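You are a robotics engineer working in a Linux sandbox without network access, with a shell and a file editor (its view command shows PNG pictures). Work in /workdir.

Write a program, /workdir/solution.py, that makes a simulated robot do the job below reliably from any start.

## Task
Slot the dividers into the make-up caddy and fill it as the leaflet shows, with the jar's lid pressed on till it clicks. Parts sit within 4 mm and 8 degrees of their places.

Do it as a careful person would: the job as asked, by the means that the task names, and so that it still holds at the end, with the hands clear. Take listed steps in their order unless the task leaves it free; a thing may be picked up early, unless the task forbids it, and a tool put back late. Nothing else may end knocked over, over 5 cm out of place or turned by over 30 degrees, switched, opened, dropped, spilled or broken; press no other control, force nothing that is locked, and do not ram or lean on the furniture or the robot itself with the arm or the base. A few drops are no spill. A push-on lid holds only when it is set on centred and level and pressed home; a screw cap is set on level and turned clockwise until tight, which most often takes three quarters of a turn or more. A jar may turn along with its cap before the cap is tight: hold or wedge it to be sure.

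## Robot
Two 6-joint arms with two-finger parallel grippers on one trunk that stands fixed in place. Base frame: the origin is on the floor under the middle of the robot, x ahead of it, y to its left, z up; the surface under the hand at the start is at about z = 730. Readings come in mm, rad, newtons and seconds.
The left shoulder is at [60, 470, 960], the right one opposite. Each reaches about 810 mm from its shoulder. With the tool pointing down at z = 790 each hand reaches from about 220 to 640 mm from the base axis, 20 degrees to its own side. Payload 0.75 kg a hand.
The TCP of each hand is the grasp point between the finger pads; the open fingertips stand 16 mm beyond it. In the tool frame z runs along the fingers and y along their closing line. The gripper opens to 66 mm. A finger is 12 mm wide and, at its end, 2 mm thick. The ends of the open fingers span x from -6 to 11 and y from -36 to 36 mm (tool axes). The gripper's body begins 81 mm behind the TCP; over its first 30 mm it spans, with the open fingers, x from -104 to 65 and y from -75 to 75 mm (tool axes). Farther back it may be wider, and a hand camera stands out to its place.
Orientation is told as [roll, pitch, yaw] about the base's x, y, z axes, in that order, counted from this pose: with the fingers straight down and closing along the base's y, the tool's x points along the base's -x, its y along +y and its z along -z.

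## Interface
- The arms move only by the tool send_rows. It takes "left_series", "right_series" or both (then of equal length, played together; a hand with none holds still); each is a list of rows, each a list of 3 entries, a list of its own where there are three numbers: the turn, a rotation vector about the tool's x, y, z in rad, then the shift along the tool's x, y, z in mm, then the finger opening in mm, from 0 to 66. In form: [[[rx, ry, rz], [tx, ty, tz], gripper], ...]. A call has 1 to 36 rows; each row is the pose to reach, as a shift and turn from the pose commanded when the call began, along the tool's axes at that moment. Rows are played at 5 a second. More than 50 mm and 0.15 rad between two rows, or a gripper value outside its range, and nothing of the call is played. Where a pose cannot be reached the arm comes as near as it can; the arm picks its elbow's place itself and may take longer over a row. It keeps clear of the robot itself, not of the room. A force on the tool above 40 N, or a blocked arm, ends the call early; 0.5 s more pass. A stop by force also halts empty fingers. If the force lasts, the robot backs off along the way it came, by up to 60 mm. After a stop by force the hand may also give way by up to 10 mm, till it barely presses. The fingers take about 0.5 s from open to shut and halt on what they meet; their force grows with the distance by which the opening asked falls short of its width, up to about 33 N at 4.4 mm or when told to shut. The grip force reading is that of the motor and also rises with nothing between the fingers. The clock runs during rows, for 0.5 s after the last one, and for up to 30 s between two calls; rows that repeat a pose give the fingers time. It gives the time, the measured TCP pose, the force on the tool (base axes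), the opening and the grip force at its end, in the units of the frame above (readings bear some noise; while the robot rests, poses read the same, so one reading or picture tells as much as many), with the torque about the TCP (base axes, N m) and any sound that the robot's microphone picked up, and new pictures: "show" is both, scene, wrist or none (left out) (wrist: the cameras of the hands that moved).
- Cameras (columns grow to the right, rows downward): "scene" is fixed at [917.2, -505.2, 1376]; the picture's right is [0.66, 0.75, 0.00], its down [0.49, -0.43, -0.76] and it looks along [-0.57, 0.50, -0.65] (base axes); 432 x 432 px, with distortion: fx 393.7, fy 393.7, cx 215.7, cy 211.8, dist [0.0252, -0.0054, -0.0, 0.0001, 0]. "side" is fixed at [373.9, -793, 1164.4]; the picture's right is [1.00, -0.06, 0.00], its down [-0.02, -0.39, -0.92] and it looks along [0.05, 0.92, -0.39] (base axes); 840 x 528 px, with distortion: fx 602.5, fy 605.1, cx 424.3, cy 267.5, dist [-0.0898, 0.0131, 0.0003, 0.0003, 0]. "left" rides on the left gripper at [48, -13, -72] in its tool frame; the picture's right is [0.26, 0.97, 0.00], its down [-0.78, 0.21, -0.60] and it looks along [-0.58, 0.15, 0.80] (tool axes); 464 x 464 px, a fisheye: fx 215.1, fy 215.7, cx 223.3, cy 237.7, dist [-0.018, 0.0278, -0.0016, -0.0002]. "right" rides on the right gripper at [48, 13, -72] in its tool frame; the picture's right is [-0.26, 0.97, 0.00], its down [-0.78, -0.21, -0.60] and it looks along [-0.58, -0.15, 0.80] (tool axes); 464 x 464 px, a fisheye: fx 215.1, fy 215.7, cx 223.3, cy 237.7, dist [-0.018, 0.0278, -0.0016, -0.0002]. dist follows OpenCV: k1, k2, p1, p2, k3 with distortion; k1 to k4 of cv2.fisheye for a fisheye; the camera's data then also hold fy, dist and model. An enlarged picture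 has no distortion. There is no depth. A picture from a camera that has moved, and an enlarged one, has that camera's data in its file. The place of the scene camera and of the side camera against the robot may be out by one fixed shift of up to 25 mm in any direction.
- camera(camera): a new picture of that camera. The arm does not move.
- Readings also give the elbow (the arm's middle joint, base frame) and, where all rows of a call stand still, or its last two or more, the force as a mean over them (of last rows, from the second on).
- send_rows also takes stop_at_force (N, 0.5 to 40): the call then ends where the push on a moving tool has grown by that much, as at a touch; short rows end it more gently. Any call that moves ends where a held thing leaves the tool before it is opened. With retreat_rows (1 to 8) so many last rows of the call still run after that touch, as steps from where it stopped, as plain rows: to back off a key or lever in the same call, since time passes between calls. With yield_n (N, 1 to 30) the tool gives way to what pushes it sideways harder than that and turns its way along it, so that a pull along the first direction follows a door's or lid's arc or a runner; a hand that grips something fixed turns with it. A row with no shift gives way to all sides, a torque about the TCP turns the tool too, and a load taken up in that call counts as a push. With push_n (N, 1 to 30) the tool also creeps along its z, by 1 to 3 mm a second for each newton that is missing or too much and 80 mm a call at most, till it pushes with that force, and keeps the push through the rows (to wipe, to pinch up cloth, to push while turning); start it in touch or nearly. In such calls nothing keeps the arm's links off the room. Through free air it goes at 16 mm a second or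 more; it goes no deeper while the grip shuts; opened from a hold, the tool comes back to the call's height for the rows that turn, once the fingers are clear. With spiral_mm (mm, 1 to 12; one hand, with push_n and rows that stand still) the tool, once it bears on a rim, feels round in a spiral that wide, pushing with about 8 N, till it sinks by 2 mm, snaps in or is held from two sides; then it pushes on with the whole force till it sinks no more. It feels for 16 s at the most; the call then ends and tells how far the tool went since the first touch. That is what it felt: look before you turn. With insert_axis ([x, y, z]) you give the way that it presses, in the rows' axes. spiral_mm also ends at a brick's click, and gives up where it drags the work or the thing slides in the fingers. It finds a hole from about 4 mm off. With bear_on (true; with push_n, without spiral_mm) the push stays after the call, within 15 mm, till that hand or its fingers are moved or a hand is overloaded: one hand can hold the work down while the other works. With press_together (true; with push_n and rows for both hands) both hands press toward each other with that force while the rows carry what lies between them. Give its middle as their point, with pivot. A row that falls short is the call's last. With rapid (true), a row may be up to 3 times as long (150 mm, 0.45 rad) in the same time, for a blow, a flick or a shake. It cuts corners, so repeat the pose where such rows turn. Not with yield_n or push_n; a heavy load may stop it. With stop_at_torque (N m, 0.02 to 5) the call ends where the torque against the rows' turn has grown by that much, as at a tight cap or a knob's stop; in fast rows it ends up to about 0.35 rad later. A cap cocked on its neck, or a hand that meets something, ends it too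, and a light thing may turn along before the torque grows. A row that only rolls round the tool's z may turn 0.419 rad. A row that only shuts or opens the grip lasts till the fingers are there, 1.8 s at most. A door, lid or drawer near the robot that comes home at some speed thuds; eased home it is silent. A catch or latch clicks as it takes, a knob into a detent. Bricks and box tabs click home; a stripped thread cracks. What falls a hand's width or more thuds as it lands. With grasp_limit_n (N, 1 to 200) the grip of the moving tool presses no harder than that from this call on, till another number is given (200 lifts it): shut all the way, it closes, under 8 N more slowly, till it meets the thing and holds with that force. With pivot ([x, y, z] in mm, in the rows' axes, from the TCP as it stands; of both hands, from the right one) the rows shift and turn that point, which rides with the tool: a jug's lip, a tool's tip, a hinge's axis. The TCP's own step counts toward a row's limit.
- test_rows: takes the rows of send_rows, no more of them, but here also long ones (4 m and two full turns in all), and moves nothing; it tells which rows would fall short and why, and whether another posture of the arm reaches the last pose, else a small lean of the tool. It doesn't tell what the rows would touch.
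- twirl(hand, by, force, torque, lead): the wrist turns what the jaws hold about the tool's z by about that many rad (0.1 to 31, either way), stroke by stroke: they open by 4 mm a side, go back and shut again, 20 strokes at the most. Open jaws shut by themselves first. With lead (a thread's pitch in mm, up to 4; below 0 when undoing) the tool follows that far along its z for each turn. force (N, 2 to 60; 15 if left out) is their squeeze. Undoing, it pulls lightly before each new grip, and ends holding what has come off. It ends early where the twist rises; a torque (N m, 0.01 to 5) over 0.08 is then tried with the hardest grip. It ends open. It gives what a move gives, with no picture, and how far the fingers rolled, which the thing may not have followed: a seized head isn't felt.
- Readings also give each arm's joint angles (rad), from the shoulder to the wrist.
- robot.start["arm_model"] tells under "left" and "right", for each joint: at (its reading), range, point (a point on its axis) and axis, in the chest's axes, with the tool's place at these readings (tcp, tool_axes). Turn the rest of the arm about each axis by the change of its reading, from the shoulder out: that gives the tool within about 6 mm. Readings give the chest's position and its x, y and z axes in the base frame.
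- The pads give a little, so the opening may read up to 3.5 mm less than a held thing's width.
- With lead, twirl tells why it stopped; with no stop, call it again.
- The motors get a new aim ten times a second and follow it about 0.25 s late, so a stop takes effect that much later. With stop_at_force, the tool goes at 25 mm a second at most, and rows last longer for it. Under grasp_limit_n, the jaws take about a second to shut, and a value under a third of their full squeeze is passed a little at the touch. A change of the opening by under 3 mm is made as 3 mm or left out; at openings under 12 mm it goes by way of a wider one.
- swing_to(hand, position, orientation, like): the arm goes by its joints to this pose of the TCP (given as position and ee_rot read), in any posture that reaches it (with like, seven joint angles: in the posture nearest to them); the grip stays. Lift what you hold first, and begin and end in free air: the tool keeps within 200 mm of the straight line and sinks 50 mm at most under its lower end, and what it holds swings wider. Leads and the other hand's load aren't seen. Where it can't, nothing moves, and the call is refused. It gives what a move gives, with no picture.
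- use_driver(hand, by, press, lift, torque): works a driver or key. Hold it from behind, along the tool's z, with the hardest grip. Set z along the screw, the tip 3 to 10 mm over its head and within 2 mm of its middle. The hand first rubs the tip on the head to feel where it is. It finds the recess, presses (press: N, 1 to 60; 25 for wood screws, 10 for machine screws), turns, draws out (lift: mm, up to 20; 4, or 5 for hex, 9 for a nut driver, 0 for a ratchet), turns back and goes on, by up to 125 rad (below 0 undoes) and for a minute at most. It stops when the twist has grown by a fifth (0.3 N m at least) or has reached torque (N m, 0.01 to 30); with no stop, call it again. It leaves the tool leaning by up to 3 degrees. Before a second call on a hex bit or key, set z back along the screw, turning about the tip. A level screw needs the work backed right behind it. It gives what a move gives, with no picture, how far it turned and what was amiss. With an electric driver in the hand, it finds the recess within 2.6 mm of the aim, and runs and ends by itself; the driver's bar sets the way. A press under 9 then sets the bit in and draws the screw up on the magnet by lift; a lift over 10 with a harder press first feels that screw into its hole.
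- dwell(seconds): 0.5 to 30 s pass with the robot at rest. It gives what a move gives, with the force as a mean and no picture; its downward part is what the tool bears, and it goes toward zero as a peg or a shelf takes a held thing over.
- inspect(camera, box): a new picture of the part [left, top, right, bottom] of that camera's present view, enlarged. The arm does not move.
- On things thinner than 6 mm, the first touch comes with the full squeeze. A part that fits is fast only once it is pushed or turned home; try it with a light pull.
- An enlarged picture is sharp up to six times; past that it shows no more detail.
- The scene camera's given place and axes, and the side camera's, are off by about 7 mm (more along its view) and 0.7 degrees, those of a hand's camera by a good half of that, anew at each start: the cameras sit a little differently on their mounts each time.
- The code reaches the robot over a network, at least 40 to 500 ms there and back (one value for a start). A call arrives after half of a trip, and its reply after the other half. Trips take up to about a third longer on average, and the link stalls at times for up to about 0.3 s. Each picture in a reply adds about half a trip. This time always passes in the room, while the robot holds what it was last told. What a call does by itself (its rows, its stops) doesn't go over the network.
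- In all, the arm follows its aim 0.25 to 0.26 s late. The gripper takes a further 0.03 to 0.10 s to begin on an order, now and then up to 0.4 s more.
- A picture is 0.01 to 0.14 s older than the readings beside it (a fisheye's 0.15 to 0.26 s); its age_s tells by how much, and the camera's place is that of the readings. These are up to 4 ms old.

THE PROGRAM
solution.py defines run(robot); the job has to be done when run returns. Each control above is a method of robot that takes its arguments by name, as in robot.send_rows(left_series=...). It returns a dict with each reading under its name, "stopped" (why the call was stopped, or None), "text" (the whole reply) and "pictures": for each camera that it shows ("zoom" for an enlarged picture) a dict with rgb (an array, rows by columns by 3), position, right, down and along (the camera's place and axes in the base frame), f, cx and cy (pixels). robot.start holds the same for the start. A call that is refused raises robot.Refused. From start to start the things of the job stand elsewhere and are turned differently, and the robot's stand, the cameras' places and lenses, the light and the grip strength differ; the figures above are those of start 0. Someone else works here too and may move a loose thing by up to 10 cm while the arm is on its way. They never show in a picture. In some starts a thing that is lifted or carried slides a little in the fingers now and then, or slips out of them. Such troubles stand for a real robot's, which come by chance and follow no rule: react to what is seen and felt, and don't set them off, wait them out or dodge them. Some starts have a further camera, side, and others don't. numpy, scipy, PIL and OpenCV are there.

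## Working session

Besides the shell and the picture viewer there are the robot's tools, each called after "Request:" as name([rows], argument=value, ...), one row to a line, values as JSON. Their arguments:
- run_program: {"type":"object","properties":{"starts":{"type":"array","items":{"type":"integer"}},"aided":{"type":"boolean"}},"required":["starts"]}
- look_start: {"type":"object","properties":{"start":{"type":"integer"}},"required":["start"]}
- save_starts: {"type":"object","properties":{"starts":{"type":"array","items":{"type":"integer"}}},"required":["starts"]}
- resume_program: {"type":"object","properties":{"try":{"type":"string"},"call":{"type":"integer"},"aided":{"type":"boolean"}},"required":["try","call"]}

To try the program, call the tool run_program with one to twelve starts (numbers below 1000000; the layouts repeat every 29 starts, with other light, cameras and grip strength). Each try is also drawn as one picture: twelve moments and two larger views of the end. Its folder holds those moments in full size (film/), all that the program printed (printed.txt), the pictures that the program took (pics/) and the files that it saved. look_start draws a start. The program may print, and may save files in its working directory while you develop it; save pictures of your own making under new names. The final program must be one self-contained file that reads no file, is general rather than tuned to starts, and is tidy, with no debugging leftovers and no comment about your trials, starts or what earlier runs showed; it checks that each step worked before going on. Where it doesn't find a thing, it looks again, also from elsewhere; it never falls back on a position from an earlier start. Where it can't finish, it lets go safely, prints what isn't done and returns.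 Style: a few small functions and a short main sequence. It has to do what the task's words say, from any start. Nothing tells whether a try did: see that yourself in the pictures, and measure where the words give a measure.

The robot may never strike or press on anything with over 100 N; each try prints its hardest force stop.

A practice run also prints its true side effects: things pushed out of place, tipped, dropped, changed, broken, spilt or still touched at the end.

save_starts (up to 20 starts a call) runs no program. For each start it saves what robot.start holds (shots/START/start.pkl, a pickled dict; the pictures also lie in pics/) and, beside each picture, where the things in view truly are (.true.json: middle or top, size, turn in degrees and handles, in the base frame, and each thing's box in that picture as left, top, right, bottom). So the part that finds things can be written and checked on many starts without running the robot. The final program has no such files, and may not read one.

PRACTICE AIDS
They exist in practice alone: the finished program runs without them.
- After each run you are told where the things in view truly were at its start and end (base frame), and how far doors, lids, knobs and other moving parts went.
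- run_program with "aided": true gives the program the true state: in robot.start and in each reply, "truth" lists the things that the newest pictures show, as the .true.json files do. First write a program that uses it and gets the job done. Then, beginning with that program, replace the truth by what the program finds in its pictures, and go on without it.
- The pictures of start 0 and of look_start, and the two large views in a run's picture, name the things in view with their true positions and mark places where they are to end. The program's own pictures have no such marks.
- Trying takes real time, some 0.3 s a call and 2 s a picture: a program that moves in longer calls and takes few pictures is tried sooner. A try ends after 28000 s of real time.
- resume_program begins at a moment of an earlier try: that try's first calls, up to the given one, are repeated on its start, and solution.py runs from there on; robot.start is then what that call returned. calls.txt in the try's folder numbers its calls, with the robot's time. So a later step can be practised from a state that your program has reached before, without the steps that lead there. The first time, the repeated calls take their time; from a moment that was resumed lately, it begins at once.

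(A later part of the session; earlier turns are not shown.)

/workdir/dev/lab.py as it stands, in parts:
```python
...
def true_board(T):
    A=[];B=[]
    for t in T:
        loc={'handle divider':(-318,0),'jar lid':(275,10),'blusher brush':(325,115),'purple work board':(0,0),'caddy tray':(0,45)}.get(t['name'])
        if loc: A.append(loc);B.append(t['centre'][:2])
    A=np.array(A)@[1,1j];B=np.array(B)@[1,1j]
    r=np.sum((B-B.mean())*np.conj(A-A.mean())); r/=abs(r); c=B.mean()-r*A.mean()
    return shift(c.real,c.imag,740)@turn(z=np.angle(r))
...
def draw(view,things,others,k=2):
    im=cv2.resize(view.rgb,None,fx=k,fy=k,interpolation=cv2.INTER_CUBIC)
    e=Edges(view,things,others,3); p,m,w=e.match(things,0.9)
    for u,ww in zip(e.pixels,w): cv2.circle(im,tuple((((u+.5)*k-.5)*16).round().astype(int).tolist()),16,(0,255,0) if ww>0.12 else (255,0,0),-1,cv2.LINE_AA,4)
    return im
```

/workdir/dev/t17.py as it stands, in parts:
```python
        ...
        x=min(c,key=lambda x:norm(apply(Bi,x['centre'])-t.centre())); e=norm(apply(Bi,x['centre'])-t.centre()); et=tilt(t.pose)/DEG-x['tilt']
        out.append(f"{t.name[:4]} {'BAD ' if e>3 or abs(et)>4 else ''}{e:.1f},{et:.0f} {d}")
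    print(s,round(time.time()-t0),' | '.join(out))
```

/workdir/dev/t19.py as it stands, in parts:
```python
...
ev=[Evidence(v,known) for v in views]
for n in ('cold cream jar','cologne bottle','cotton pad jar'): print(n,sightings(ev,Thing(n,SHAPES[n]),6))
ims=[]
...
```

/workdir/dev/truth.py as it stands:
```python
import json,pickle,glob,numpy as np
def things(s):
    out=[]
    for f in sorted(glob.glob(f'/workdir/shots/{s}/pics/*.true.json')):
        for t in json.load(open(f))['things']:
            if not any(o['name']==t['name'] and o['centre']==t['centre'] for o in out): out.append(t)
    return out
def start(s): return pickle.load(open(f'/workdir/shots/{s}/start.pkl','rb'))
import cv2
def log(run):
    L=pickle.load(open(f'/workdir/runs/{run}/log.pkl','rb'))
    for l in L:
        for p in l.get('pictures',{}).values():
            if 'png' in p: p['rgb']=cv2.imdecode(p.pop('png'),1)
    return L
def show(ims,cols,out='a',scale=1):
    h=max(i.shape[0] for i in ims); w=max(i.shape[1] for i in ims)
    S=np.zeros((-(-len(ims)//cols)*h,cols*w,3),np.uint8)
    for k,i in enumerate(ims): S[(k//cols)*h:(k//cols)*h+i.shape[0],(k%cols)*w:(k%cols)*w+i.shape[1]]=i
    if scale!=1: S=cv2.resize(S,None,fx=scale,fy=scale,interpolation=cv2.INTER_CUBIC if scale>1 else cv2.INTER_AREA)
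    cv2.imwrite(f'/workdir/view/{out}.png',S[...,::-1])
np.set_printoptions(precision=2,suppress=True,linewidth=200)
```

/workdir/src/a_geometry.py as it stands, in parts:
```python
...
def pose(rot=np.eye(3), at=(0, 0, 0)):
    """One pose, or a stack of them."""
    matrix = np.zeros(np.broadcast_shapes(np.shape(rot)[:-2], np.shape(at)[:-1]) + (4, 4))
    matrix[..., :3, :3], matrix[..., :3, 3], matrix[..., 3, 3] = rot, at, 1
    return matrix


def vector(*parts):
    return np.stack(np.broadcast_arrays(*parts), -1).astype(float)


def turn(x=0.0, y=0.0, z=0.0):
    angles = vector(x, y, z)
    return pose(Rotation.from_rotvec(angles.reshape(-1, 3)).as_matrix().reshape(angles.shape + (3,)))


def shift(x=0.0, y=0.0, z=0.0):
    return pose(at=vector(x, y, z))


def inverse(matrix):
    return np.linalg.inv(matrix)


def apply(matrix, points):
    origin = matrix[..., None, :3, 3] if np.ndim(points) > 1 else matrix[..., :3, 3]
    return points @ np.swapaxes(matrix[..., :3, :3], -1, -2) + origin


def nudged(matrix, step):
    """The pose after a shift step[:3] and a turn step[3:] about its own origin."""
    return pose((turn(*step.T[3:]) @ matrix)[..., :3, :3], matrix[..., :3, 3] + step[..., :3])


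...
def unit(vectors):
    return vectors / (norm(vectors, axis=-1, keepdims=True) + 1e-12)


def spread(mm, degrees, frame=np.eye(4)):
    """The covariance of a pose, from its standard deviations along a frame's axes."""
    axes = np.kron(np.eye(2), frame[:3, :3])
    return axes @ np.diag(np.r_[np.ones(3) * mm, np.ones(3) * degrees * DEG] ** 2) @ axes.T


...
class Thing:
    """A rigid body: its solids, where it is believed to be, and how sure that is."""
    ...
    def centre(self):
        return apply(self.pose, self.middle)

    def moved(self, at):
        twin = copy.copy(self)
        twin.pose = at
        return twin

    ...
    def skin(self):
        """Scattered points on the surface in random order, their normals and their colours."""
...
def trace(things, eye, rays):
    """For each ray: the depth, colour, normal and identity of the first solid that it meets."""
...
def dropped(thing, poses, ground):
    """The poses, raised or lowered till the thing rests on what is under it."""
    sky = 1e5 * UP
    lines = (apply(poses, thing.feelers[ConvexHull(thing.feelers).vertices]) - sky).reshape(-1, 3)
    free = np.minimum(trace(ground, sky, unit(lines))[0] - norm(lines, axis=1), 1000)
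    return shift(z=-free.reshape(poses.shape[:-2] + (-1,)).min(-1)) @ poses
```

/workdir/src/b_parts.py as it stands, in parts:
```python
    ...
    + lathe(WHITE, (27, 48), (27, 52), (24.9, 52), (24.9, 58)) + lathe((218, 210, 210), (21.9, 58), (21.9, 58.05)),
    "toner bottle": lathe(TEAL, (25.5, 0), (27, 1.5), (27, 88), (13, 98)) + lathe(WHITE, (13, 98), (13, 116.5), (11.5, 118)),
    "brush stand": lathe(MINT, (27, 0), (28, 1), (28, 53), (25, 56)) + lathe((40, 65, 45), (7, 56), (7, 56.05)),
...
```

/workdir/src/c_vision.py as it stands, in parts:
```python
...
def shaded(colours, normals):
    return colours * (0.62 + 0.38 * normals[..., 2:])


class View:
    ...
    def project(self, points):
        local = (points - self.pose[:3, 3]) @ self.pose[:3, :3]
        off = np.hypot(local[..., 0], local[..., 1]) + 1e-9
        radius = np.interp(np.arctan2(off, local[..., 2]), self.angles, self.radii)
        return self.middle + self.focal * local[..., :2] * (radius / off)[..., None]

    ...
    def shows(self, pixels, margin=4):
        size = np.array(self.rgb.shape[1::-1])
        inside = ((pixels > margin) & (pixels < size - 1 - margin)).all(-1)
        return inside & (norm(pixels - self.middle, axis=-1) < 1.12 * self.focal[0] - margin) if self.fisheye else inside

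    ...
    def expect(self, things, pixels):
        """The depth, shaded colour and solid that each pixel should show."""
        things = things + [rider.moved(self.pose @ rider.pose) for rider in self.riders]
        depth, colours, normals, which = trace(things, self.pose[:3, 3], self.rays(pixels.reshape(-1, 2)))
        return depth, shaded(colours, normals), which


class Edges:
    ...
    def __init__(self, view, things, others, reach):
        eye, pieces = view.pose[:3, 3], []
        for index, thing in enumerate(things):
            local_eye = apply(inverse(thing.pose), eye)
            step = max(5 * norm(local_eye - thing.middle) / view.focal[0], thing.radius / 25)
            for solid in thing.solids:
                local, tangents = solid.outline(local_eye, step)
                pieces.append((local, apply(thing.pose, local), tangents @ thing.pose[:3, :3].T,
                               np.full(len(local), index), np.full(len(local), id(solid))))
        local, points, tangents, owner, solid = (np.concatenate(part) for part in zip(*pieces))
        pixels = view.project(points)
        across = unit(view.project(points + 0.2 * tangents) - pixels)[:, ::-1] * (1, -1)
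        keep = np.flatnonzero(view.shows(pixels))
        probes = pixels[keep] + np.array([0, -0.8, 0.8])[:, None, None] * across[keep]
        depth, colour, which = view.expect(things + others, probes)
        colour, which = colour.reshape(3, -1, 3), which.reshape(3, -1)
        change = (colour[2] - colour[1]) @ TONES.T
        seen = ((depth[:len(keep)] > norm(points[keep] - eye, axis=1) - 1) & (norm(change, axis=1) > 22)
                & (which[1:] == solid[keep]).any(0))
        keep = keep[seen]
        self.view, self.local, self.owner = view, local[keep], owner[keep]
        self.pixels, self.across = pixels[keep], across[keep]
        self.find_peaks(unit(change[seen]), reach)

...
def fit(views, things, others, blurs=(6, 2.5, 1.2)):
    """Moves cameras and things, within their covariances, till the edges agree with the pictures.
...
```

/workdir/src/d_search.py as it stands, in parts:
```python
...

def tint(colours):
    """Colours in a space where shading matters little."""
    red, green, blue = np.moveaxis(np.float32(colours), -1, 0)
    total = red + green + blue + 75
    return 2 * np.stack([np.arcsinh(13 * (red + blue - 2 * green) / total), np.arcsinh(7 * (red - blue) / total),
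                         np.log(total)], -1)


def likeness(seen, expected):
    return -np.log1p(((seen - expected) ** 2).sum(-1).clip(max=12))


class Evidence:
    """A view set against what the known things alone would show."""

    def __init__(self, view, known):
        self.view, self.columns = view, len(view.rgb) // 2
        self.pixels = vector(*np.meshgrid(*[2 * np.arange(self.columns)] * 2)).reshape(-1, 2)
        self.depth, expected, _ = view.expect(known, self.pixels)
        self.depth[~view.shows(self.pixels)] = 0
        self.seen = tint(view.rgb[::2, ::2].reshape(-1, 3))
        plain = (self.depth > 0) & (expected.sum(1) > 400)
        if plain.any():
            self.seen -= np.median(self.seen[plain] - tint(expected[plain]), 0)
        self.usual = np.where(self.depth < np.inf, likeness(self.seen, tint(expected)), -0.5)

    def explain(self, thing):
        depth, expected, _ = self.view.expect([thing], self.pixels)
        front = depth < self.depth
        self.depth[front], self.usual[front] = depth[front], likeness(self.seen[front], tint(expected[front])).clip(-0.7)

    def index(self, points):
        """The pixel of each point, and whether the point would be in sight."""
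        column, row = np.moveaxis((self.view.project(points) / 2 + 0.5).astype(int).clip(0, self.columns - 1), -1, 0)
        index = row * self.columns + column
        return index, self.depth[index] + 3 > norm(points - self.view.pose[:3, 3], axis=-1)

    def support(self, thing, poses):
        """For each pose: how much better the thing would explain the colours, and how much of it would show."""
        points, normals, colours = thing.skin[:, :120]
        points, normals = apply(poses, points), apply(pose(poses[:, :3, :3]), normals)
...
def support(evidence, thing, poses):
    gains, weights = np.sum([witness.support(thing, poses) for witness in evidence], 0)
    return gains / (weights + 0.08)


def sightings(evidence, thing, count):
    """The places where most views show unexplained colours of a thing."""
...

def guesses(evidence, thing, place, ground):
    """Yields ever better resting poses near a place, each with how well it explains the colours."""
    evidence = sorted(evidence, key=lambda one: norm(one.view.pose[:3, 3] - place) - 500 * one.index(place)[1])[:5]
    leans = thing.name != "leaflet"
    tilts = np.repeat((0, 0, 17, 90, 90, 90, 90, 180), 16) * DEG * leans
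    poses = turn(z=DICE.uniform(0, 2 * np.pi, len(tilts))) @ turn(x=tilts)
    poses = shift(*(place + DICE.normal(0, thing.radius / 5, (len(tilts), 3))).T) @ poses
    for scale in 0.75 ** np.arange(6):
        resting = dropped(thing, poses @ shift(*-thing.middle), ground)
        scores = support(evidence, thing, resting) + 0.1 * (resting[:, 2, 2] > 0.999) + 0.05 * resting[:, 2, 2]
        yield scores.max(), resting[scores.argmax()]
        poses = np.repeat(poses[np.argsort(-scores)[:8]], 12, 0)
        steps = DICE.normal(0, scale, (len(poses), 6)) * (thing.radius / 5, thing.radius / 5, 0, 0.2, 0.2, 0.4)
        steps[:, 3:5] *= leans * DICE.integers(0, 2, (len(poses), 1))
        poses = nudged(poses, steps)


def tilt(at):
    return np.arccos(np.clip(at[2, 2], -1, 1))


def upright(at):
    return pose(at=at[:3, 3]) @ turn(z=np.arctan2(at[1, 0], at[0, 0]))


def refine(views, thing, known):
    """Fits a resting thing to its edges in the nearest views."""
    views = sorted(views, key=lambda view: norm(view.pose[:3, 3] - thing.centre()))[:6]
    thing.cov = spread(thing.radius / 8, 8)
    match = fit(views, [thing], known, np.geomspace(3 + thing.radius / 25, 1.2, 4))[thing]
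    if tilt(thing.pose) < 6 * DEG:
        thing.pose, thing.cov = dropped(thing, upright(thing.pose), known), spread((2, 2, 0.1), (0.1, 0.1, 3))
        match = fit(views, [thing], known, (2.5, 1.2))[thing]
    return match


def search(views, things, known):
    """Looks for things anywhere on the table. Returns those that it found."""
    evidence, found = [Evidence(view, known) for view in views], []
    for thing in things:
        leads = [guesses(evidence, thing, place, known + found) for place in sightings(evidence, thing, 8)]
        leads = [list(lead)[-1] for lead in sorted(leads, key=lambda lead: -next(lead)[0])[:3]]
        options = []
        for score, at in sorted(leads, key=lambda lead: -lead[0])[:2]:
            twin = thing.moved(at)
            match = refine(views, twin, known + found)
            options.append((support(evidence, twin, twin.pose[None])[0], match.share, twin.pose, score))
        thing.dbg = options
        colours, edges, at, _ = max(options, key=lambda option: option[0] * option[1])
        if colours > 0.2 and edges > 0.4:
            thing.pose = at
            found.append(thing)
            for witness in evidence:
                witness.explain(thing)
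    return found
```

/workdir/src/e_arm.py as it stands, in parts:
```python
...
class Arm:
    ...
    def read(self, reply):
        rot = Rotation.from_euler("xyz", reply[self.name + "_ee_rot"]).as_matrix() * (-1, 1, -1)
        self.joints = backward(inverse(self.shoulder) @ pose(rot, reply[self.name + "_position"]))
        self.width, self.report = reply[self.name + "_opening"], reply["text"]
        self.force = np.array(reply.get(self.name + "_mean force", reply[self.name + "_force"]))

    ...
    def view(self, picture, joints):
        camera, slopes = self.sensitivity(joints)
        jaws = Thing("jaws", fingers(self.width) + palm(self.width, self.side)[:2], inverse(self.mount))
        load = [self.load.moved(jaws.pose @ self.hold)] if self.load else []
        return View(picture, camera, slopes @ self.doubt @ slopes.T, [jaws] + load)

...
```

```bash
cd /workdir && python - <<'E'
p='/workdir/src/d_search.py'; s=open(p).read()
s=s.replace("np.where(self.depth < np.inf, likeness(self.seen, tint(expected)), -0.5)","np.maximum(likeness(self.seen, tint(expected)), np.where(self.depth < np.inf, -9, -1))")
a=s.index('def guesses('); b=s.index('def tilt(')
s=s[:a]+'''def guesses(evidence, thing, place, lean, ground):
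    """Yields ever better resting poses near a place, each with how well it explains the colours."""
    evidence = sorted(evidence, key=lambda one: norm(one.view.pose[:3, 3] - place) - 500 * one.index(place)[1])[:5]
    headings = DICE.uniform(0, 2 * np.pi, (2, 100 if lean else 50))
    poses = turn(z=headings[0]) @ turn(x=lean) @ turn(z=headings[1] * (lean < 1))
    poses = shift(*(place + DICE.normal(0, thing.radius / 5, (len(poses), 3))).T) @ poses
    sizes = np.array([thing.radius / 5, thing.radius / 5, 0, min(lean / 3, 0.2), min(lean / 3, 0.2), 0.4])
    for scale in 0.75 ** np.arange(6):
        resting = dropped(thing, poses @ shift(*-thing.middle), ground)
        scores = support(evidence, thing, resting) + 0.15 * (lean == 0)
        yield scores.max(), resting[scores.argmax()], [one.view for one in evidence]
        poses = np.repeat(poses[np.argsort(-scores)[:6]], 12, 0)
        poses = nudged(poses, DICE.normal(0, scale, (len(poses), 6)) * sizes)


'''+s[b:]
a=s.index('def refine(')
s=s[:a]+'''def refine(views, thing, known):
    """Fits a resting thing to its edges, and returns the share of them that was found."""
    if tilt(thing.pose) > 0.01:
        thing.cov = spread(thing.radius / 8, 8)
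        share = fit(views, [thing], known, (5, 3.5, 2, 1.2))[thing].share
    if tilt(thing.pose) < 6 * DEG:
        thing.pose = dropped(thing, upright(thing.pose), known)
        thing.cov = spread((thing.radius / 8, thing.radius / 8, 0.05), (0.05, 0.05, 8))
        share = fit(views, [thing], known, np.geomspace(2.5 + thing.radius / 20, 1.2, 3 + int(thing.radius / 100)))[thing].share
    return share


def find(evidence, thing, known):
    """The pose where a thing's colours and edges are both seen, or None."""
    leans = np.array([0] if thing.name == "leaflet" else [0, 16, 90]) * DEG
    leads = [guesses(evidence, thing, place, lean, known) for place in sightings(evidence, thing, 6) for lean in leans]
    best, best_share = None, 0.6
    thing.dbg = []
    for lead in sorted(leads, key=lambda lead: -next(lead)[0])[:6]:
        *_, (_, at, views) = lead
        twin = thing.moved(at)
        share = refine(views, twin, known)
        thing.dbg.append((support(evidence, twin, twin.pose[None])[0], share))
        if share > best_share and support(evidence, twin, twin.pose[None])[0] > 0.15:
            best, best_share = twin.pose, share
        if best_share > 0.72 and tilt(best) < 0.01:
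            break
    return best


def search(views, things, known):
    """Looks for things anywhere on the table. Returns those that it found."""
    evidence, found = [Evidence(view, known) for view in views], []
    for thing in things:
        at = find(evidence, thing, known + found)
        if at is not None:
            thing.pose = at
            found.append(thing)
            for one in evidence:
                one.explain(thing)
    return found
'''
open(p,'w').write(s)
E
cd dev; sed -i 's/^        out.append(f"{t.name\[:4\]} {/        if e>2 or abs(et)>3 or max(o[1] for o in t.dbg)<.68: out.append(f"{t.name[:4]} {/' t17.py; (python t17.py 3 12 21 24 4 7 > /tmp/a &  python t17.py 9 16 18 19 20 27 >/tmp/b; wait); cat /tmp/a /tmp/b
```

```text
3 17 leaf [-94. 277. -10.] .62/.86 | gold MISSING .32/.42 .18/.21 .17/.20 -.16/.15 .13/.17 .05/.43 | gold MISSING .42/.40 .26/.16 -.15/.17 -.08/.17 .10/.22 .12/.31
12 16 leaf [-89. 271. -10.] .74/.85 | cold BAD 148.2,14 .78/.22 .57/.49 .80/.63 .74/.64 .72/.24 .71/.29 | cott MISSING .74/.35 .54/.37 -.07/.24 .50/.27 -.20/.19 -.15/.22 | gold 3.0,-1 .69/.79 .71/.83 .00/.30 -.23/.31 -.06/.32 .02/.33
21 15 leaf [  7. 262. -10.] .58/.26 .49/.49 .52/.45 .56/.30 .43/.50 .58/.95 | colo 1.3,0 .87/.63 .88/.61 .63/.22 .65/.33 -.23/.20 .23/.23
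24 16 leaf [-70. 278. -10.] .48/.52 .55/.53 .53/.60 .53/.52 .55/.31 .54/.36 | colo MISSING .62/.19 .66/.16 .67/.25 -.06/.07 -.07/.07 .23/.22 | lips BAD 5.4,-11 .88/.25 .71/.59 .87/.48 .71/.61 .85/.33 .78/.29
4 16 leaf [-90. 237. -10.] .64/.34 .81/.92 | colo 2.1,0 .27/.72 .16/.72 -.20/.14 .19/.20 -.04/.22 -.16/.26
7 18 leaf [105. 279. -10.] .62/.67 .56/.93
9 14 leaf MISSING .56/.57 .56/.57 .60/.57 .60/.52 .61/.48 .56/.51 | colo MISSING .39/.24 -.15/.21 .22/.26 .33/.24 -.09/.18 .10/.25
16 14 leaf [ 41. 363. -10.] .47/.58 .57/.30 .51/.48 .47/.52 .57/.50 .56/.61 | colo MISSING .57/.20 .80/.19 -.10/.18 -.06/.23 -.14/.19 -.01/.19
18 17 leaf [118. 279. -10.] .58/.95 | cold 0.6,0 .72/.67 .40/.31 .39/.31 .74/.68 .01/.44 .23/.31 | lips BAD 7.5,-14 .63/.68 .65/.17 .86/.34 .65/.68 .65/.29 .60/.48
19 16 leaf [-79. 255. -10.] .57/.69 .69/.27 .57/.70 .59/.60 .45/.47 .58/.57 | tone 2.7,-1 1.47/.97 1.44/.97 .73/.25 .74/.25 .57/.29 1.13/.66 | colo 0.9,0 .65/.42 .68/.64 .16/.24 -.21/.20 .12/.31 -.26/.23 | gold MISSING .25/.41 .18/.57 .09/.35 .16/.51 -.08/.52 -.22/.41
20 16 leaf [ -7. 280. -10.] .58/.94 | tone BAD 29.0,3 1.05/.67 .94/.67 .54/.27 .35/.31 .57/.31 .53/.32 | colo 0.9,0 1.09/.64 1.10/.63 .27/.20 .57/.29 .59/.25 .79/.22
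27 16 leaf [153. 253. -10.] .56/.29 .55/.24 .48/.22 .39/.50 .25/.60 .36/.51 | colo MISSING .51/.20 .14/.15 .26/.30 -.36/.18 .02/.20 -.22/.20 | gold MISSING .13/.26 -.12/.18 .34/.42 -.26/.41 -.29/.12 -.26/.13
```

```bash
cd /workdir/dev && cat > t20.py <<'E'
from lab import *
SEATS=[('tray',shift(0,45)),('short divider',shift(-218)@turn(z=np.pi/2)),('short divider',shift(-268)@turn(z=np.pi/2)),('handle divider',shift(-318)@turn(z=np.pi/2)),('blusher brush',shift(325,115))]
ims=[]
for s,n,i in ((3,'gold lipstick',2),(27,'gold lipstick',0),(16,'cologne bottle',0),(9,'cologne bottle',0),(12,'cold cream jar',0),(18,'lipstick holder',0)):
    views,oth=pickle.load(open(f'/tmp/views{s}.pkl','rb')); T=truth.things(s); Bi=inverse(true_board(T))
    known=oth+[Thing('board',SHAPES['board'])]+[Thing(n_,SHAPES[n_],p) for n_,p in SEATS]
    x=[x for x in T if x['name']==n][i]; c=apply(Bi,x['centre']); t=Thing(n,SHAPES[n]); ev=[Evidence(v,known) for v in views]
    lean=0 if x['tilt']<3 else 16*DEG if x['tilt']<40 else 90*DEG
    G=list(guesses(ev,t,c,lean,known)); sc,at,vs=G[-1]; t.pose=at; c0=t.centre(); sh=refine(vs,t,known)
    print(s,n,c.round(),[round(g[0],2) for g in G],c0.round(),t.centre().round(),round(tilt(t.pose)/DEG),round(sh,2),[int(norm((p-c)[:2])) for p in sightings(ev,t,12)])
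    for v in vs:
        im=draw(v,[t],known,4); u=(v.project(c)*4).astype(int).clip(120,464*4-120); ims.append(im[u[1]-120:u[1]+120,u[0]-120:u[0]+120])
show(ims,5)
E
python t20.py
```

```text
3 gold lipstick [ 156. -146.   35.] [np.float64(0.77), np.float64(0.68), np.float64(0.79), np.float64(0.8), np.float64(0.84), np.float64(0.82)] [ 155. -148.   35.] [ 155. -147.   35.] 0 0.81 [286, 349, 760, 792, 6, 796, 410, 826, 810, 461, 445, 840]
27 gold lipstick [-401.   74.    0.] [np.float64(0.36), np.float64(0.46), np.float64(0.51), np.float64(0.55), np.float64(0.56), np.float64(0.53)] [-407.   77.    0.] [-403.   76.   -1.] 89 0.93 [801, 266, 227, 26, 571, 570, 291, 23, 330, 288, 532, 637]
16 cologne bottle [389.  74.  32.] [np.float64(0.63), np.float64(0.58), np.float64(0.63), np.float64(0.61), np.float64(0.65), np.float64(0.72)] [388.  73.  32.] [390.  74.  32.] 0 0.68 [894, 567, 218, 866, 581, 546, 601, 505, 526, 572, 486, 290]
9 cologne bottle [410. 149.  32.] [np.float64(0.74), np.float64(0.75), np.float64(0.76), np.float64(0.74), np.float64(0.72), np.float64(0.77)] [412. 149.  32.] [412. 150.  32.] 0 0.63 [893, 268, 578, 858, 512, 418, 474, 410, 516, 307, 371, 416]
12 cold cream jar [ 138. -131.   29.] [np.float64(0.62), np.float64(0.64), np.float64(0.64), np.float64(0.66), np.float64(0.68), np.float64(0.69)] [ 125. -129.   29.] [ 137. -131.   29.] 0 0.65 [584, 510, 545, 147, 624, 575, 327, 616, 643, 561, 539, 549]
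18 lipstick holder [-375.   37.   23.] [np.float64(0.64), np.float64(0.62), np.float64(0.69), np.float64(0.75), np.float64(0.77), np.float64(0.79)] [-380.   38.   24.] [-376.   37.   23.] 14 0.91 [507, 496, 580, 545, 492, 461, 535, 584, 610, 649, 683, 405]
```

View /workdir/view/a.png

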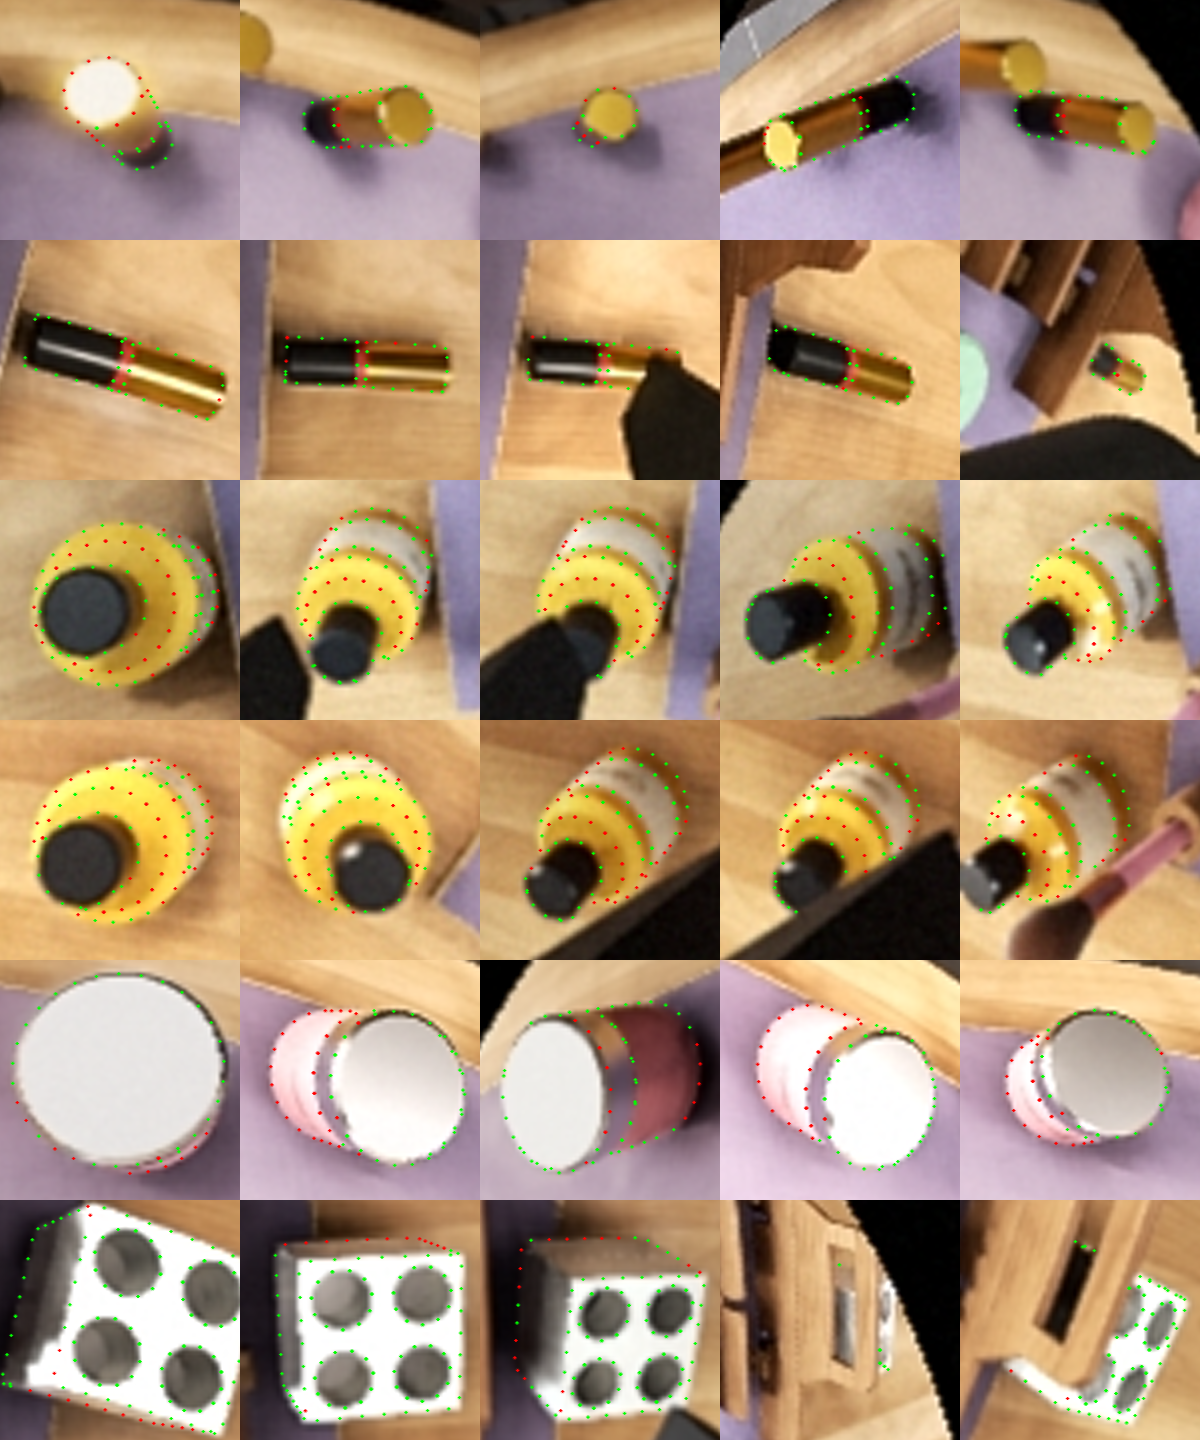

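```bash
cd /workdir && python - <<'E'
p='/workdir/src/d_search.py'; s=open(p).read()
a=s.index('def tint(')
s=s[:a]+'''def tint(colours):
    """Colours in a space where shading matters little."""
    red, green, blue = np.moveaxis(np.float32(colours), -1, 0)
    total = red + green + blue + 75
    return 2 * np.stack([np.arcsinh(13 * (red + blue - 2 * green) / total), np.arcsinh(7 * (red - blue) / total),
                         np.log(total)])


def likeness(seen, expected):
    purple, warm, light = seen - tint(expected)
    return -np.log1p((purple ** 2 + warm ** 2 + (np.abs(light) - 0.4).clip(0) ** 2).clip(max=9))


class Evidence:
    """A view set against what the known things alone would show."""

    def __init__(self, view, known):
        self.view, self.columns = view, len(view.rgb) // 2
        self.pixels = vector(*np.meshgrid(*[2 * np.arange(self.columns)] * 2)).reshape(-1, 2)
        self.depth, expected, _ = view.expect(known, self.pixels)
        self.depth[~view.shows(self.pixels)] = 0
        self.seen = tint(cv2.blur(view.rgb, (3, 3))[::2, ::2].reshape(-1, 3))
        plain = (self.depth > 0) & (expected.sum(1) > 400)
        if plain.any():
            self.seen -= np.median(self.seen[:, plain] - tint(expected[plain]), 1)[:, None]
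        self.usual = np.maximum(likeness(self.seen, expected), np.where(self.depth < np.inf, -9, -1))

    def explain(self, thing):
        depth, expected, _ = self.view.expect([thing], self.pixels)
        front = (depth < self.depth + 1) & (depth < np.inf)
        self.depth[front], self.usual[front] = depth[front], likeness(self.seen[:, front], expected[front]).clip(-0.5)

    def index(self, points):
        """The pixel of each point, and whether the point would be in sight."""
        column, row = np.moveaxis((self.view.project(points) / 2 + 0.5).astype(int).clip(0, self.columns - 1), -1, 0)
        index = row * self.columns + column
        return index, self.depth[index] + 3 > norm(points - self.view.pose[:3, 3], axis=-1)


def support(evidence, thing, poses, count=120):
    """For each pose, how much better the thing would explain the colours that are seen."""
    points, normals, colours = thing.skin[:, :count]
    points, normals = apply(poses, points), apply(pose(poses[..., :3, :3]), normals)
    gain = weight = 0
    for one in evidence:
        index, visible = one.index(points)
        shown = visible * np.einsum("...i,...i", normals, unit(one.view.pose[:3, 3] - points)).clip(0)
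        gain += (shown * (likeness(one.seen[:, index], shaded(colours, normals)) - one.usual[index])).mean(-1)
        weight += shown.mean(-1)
    return gain / (weight + 0.15)


def suspects(evidence, thing, ground):
    """Rough poses, upright, tilted and lying, where the views show something unexplained; the likeliest first."""
    grid = vector(*np.meshgrid(np.arange(-560, 561, 8), np.arange(-200, 451, 8), (3, thing.middle[2]))).reshape(-1, 2, 3)
    odd = seen = 0
    for one in evidence:
        index, visible = one.index(grid)
        odd, seen = odd + visible * one.usual[index].clip(-1.2), seen + visible
    places = grid[np.argsort((odd / (seen + 0.7)).min(1))[:int(450 + 5 * thing.radius)], 0]
    places[:, 2] = 1e7 - trace(ground, 1e7 * UP, unit(places - 1e7 * UP))[0].clip(max=1e7 + 10)
    found = []
    for lean, count in ((0, 3), (np.pi / 2, 5))[:1 if thing.name == "leaflet" else 2]:
        poses = turn(z=DICE.uniform(0, 2 * np.pi, (count, len(places)))) @ turn(x=lean) @ shift(*-thing.middle)
        poses = (shift(*places.T) @ shift(z=thing.high[1] if lean else thing.middle[2]) @ poses).reshape(-1, 4, 4)
        scores, middles = support(evidence, thing, poses, 24) + 0.15 * (lean == 0), apply(poses, thing.middle)
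        for _ in range(4):
            best = scores.argmax()
            found += [(scores[best] - 0.1 * (lean == 0), poses[best], 0.2)] + [(scores[best], poses[best], 0)] * (lean == 0)
            scores[norm(middles - middles[best], axis=1) < 25] = -9
    return [entry[1:] for entry in sorted(found, key=lambda entry: -entry[0])]


def improve(evidence, thing, wobble, ground):
    """Shakes a resting thing's pose till it explains the colours best."""
    poses = np.array([thing.pose @ shift(*thing.middle)] * 6)
    sizes = np.array([thing.radius / 5, thing.radius / 5, 0, wobble, wobble, 0.4])
    for scale in 0.75 ** np.arange(6):
        poses = nudged(np.repeat(poses, 12, 0), DICE.normal(0, scale, (72, 6)) * sizes)
        scores = support(evidence, thing, dropped(thing, poses @ shift(*-thing.middle), ground), 80 + int(thing.radius))
        poses = poses[np.argsort(-scores)[:6]]
    thing.pose = dropped(thing, poses[0] @ shift(*-thing.middle), ground)


def tilt(at):
    return np.arccos(np.clip(at[2, 2], -1, 1))


def upright(at):
    return pose(at=at[:3, 3]) @ turn(z=np.arctan2(at[1, 0], at[0, 0]))


def refine(views, thing, known):
    """Fits a resting thing to its edges, and returns the share of them that was found."""
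    slack, blurs = thing.radius / 8, np.geomspace(3 + thing.radius / 20, 1.2, 4)
    if tilt(thing.pose) > 0.01:
        thing.cov = spread(slack, 8)
        share = fit(views, [thing], known, blurs)[thing].share
        if tilt(thing.pose) > 6 * DEG:
            return share
    thing.pose, thing.cov = dropped(thing, upright(thing.pose), known), spread((slack, slack, 0.05), (0.05, 0.05, 8))
    return fit(views, [thing], known, blurs)[thing].share


def find(evidence, thing, known, need):
    """The pose where a thing's colours and enough of its edges are seen, or None."""
    best = None
    thing.dbg = []
    for at, wobble in suspects(evidence, thing, known)[:6]:
        twin = thing.moved(at)
        nearest = sorted(evidence, key=lambda one: norm(one.view.pose[:3, 3] - at[:3, 3])
                         - 500 * one.index(twin.centre())[1])[:4 + int(thing.radius / 35)]
        improve(nearest, twin, wobble, known)
        share = refine([one.view for one in nearest], twin, known)
        thing.dbg.append((support(evidence, twin, twin.pose), share))
        if share > need and support(evidence, twin, twin.pose) > 0.12 and tilt(twin.pose) < 2:
            best, need = twin.pose, share
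            if share > (0.85 if tilt(best) else 0.75):
                break
    return best


def search(views, things, known):
    """Looks for things anywhere on the table, and settles the clear cases first. Returns those that it found."""
    evidence, found = [Evidence(view, known) for view in views], []
    for need, thing in itertools.product((0.72, 0.6), things):
        at = None if thing in found else find(evidence, thing, known + found, need)
        if at is not None:
            thing.pose = at
            found.append(thing)
            for one in evidence:
                one.explain(thing)
    return found
'''
open(p,'w').write(s)
E
sed -i 's/axis=1) > 22)/axis=1) > 32)/' src/c_vision.py
cd dev; (python t17.py 3 12 21 24 4 7 > /tmp/a &  python t17.py 9 16 18 19 20 27 >/tmp/b; wait); cat /tmp/a /tmp/b
```

```text
3 32 leaf MISSING .68/.55 .68/.26 .70/.51 .68/.54 .67/.21 .73/.58 | tone 2.3,-1 1.22/.97 | colo MISSING -.08/.15 -.05/.12 .02/.23 .08/.19 .26/.52 -.33/.12 | gold MISSING .18/.17 -.06/.29 .09/.32 .09/.16 .07/.34 -.14/.21
12 31 leaf [-89. 270. -10.] .71/.60 .72/.63 .71/.62 .70/.63 .82/.82 .74/.47 | cold BAD 148.5,13 .42/.51 .59/.64 .51/.64 .60/.59 .34/.52 .41/.53 | cott BAD 149.4,8 .70/.60 .70/.62 .12/.26 .11/.37 .67/.58 .69/.60 | gold 2.1,-1 .19/.21 .26/.77 .11/.31 .18/.32 -.30/.34 -.42/.11
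21 24 leaf [  7. 262. -10.] .70/.25 .67/.61 .67/.61 .69/.22 .67/.91
24 35 leaf [-86. 332. -21.] .63/.43 .71/.50 .71/.48 .70/.46 .61/.63 .61/.62 | lips BAD 5.7,-11 .80/.65 .92/.29 .54/.16 .76/.67 .81/.48 .53/.16 | gold 1.2,0 .15/.64 .14/.66 .30/.35 .40/.37 .01/.18 .44/.37
4 24 leaf [-89. 237. -10.] .78/.24 .68/.89
7 28 leaf [106. 286. -10.] .65/.49 .63/.49 .74/.82 .58/.45 .75/.30 .61/.49
9 23 leaf [110. 254. -10.] .61/.28 .63/.38 .71/.65 .73/.82 .73/.90
16 23 leaf [ 51. 279. -10.] .72/.39 .62/.63 .64/.80 .73/.36 .69/.74 .68/.28 | brus 2.1,-1 .82/.65 1.01/.57 .92/.92
18 28 leaf [118. 279. -10.] .77/.94 | tone 2.6,0 .73/.32 .67/.38 .96/.94 | cott 0.9,0 1.13/.66 1.11/.65 1.15/.63 .79/.52 1.12/.64 1.15/.66
19 23 leaf [-79. 240. -10.] .71/.88
20 32 leaf MISSING .72/.24 .74/.30 .74/.28 .77/.29 .73/.45 .72/.26 | tone BAD 28.1,1 .69/.28 .67/.31 .85/.66 1.00/.68 .84/.25 .59/.33
27 21 leaf [ 75. 255. -10.] .75/.74 .73/.90
```

```bash
cd /workdir/dev && cat > t20.py <<'E'
from lab import *
SEATS=[('tray',shift(0,45)),('short divider',shift(-218)@turn(z=np.pi/2)),('short divider',shift(-268)@turn(z=np.pi/2)),('handle divider',shift(-318)@turn(z=np.pi/2)),('blusher brush',shift(325,115))]
ims=[]
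for s,n,i in ((3,'leaflet',0),(20,'toner bottle',0),(12,'cotton pad jar',0),(24,'lipstick holder',0),(3,'cologne bottle',0)):
    views,oth=pickle.load(open(f'/tmp/views{s}.pkl','rb')); T=truth.things(s); Bi=inverse(true_board(T))
    known=oth+[Thing('board',SHAPES['board'])]+[Thing(n_,SHAPES[n_],p) for n_,p in SEATS]
    t=Thing(n,SHAPES[n]); ev=[Evidence(v,known) for v in views]
    c=np.array([-105,345,122.]) if n=='leaflet' else apply(Bi,np.array([x for x in T if x['name']==n][i]['centre']))
    S=suspects(ev,t,known); d=[norm(apply(a,t.middle)-c) for a,w in S]; print(n,np.round(d))
    near=sorted(ev,key=lambda one: norm(one.view.pose[:3, 3] - c)- 500 * one.index(c)[1])[:5]; vs=[e.view for e in near]
    for k in range(3):
        t.pose=S[np.argmin(d)][0]; improve(near,t,.2*(n not in('leaflet','cotton pad jar')),known); p0=t.pose; sh=refine(vs,t,known)
        print('  ',(apply(p0,t.middle)-c).round(),round(tilt(p0)/DEG),(t.centre()-c).round(),round(tilt(t.pose)/DEG),round(sh,2))
    for v in vs:
        k=1 if n=='leaflet' else 3
        im=draw(v,[t],known,k); u=(v.project(c)*k).astype(int).clip(120,464*k-120); ims.append(im[u[1]-120:u[1]+120,u[0]-120:u[0]+120])
show(ims,5)
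E
python t20.py
```

```text
leaflet [106.  64.  95.  43. 106.  64.  95.  43.]
   [38. 81. -1.] 0 [37. 37. -0.] 0 0.47
   [38. 76. -1.] 0 [-1.  2. -0.] 0 0.83
   [38. 74. -1.] 0 [-0.  2. -1.] 0 0.75
toner bottle [20. 21. 44. 46. 44. 48. 48. 40. 40. 21. 38. 38.]
   [-1. -2.  4.] 98 [ 0. -1.  3.] 89 0.93
   [-1. -5.  8.] 108 [ 0. -1.  3.] 89 0.92
   [ 0. -2.  6.] 103 [ 0. -0.  2.] 89 0.91
cotton pad jar [  7. 384.   7. 384. 461. 489. 461. 489. 488. 463. 437. 500.]
   [-0.  1.  0.] 0 [-1. -0.  0.] 0 0.62
   [-1.  0.  0.] 0 [-1. -0.  0.] 0 0.61
   [-0. -1.  0.] 0 [-1. -0.  0.] 0 0.6
lipstick holder [156. 324. 192. 184. 146. 247. 194. 236. 146. 247. 194. 236.]
   [-102.  119.   14.] 42 [-99. 111.  10.] 42 0.14
   [-99. 126.  13.] 37 [-96. 129.  15.] 38 0.24
   [-97. 129.  14.] 38 [-96. 131.  14.] 36 0.22
cologne bottle [ 21.  21.  19. 571.  19. 545. 223. 198. 651. 562. 651. 562.]
   [-1.  2. -2.] 5 [1. 0. 0.] 13 0.75
   [-0. -0. -2.] 6 [ 1.  0. -0.] 13 0.76
   [ 2.  3. -2.] 7 [ 1.  1. -0.] 13 0.75
```

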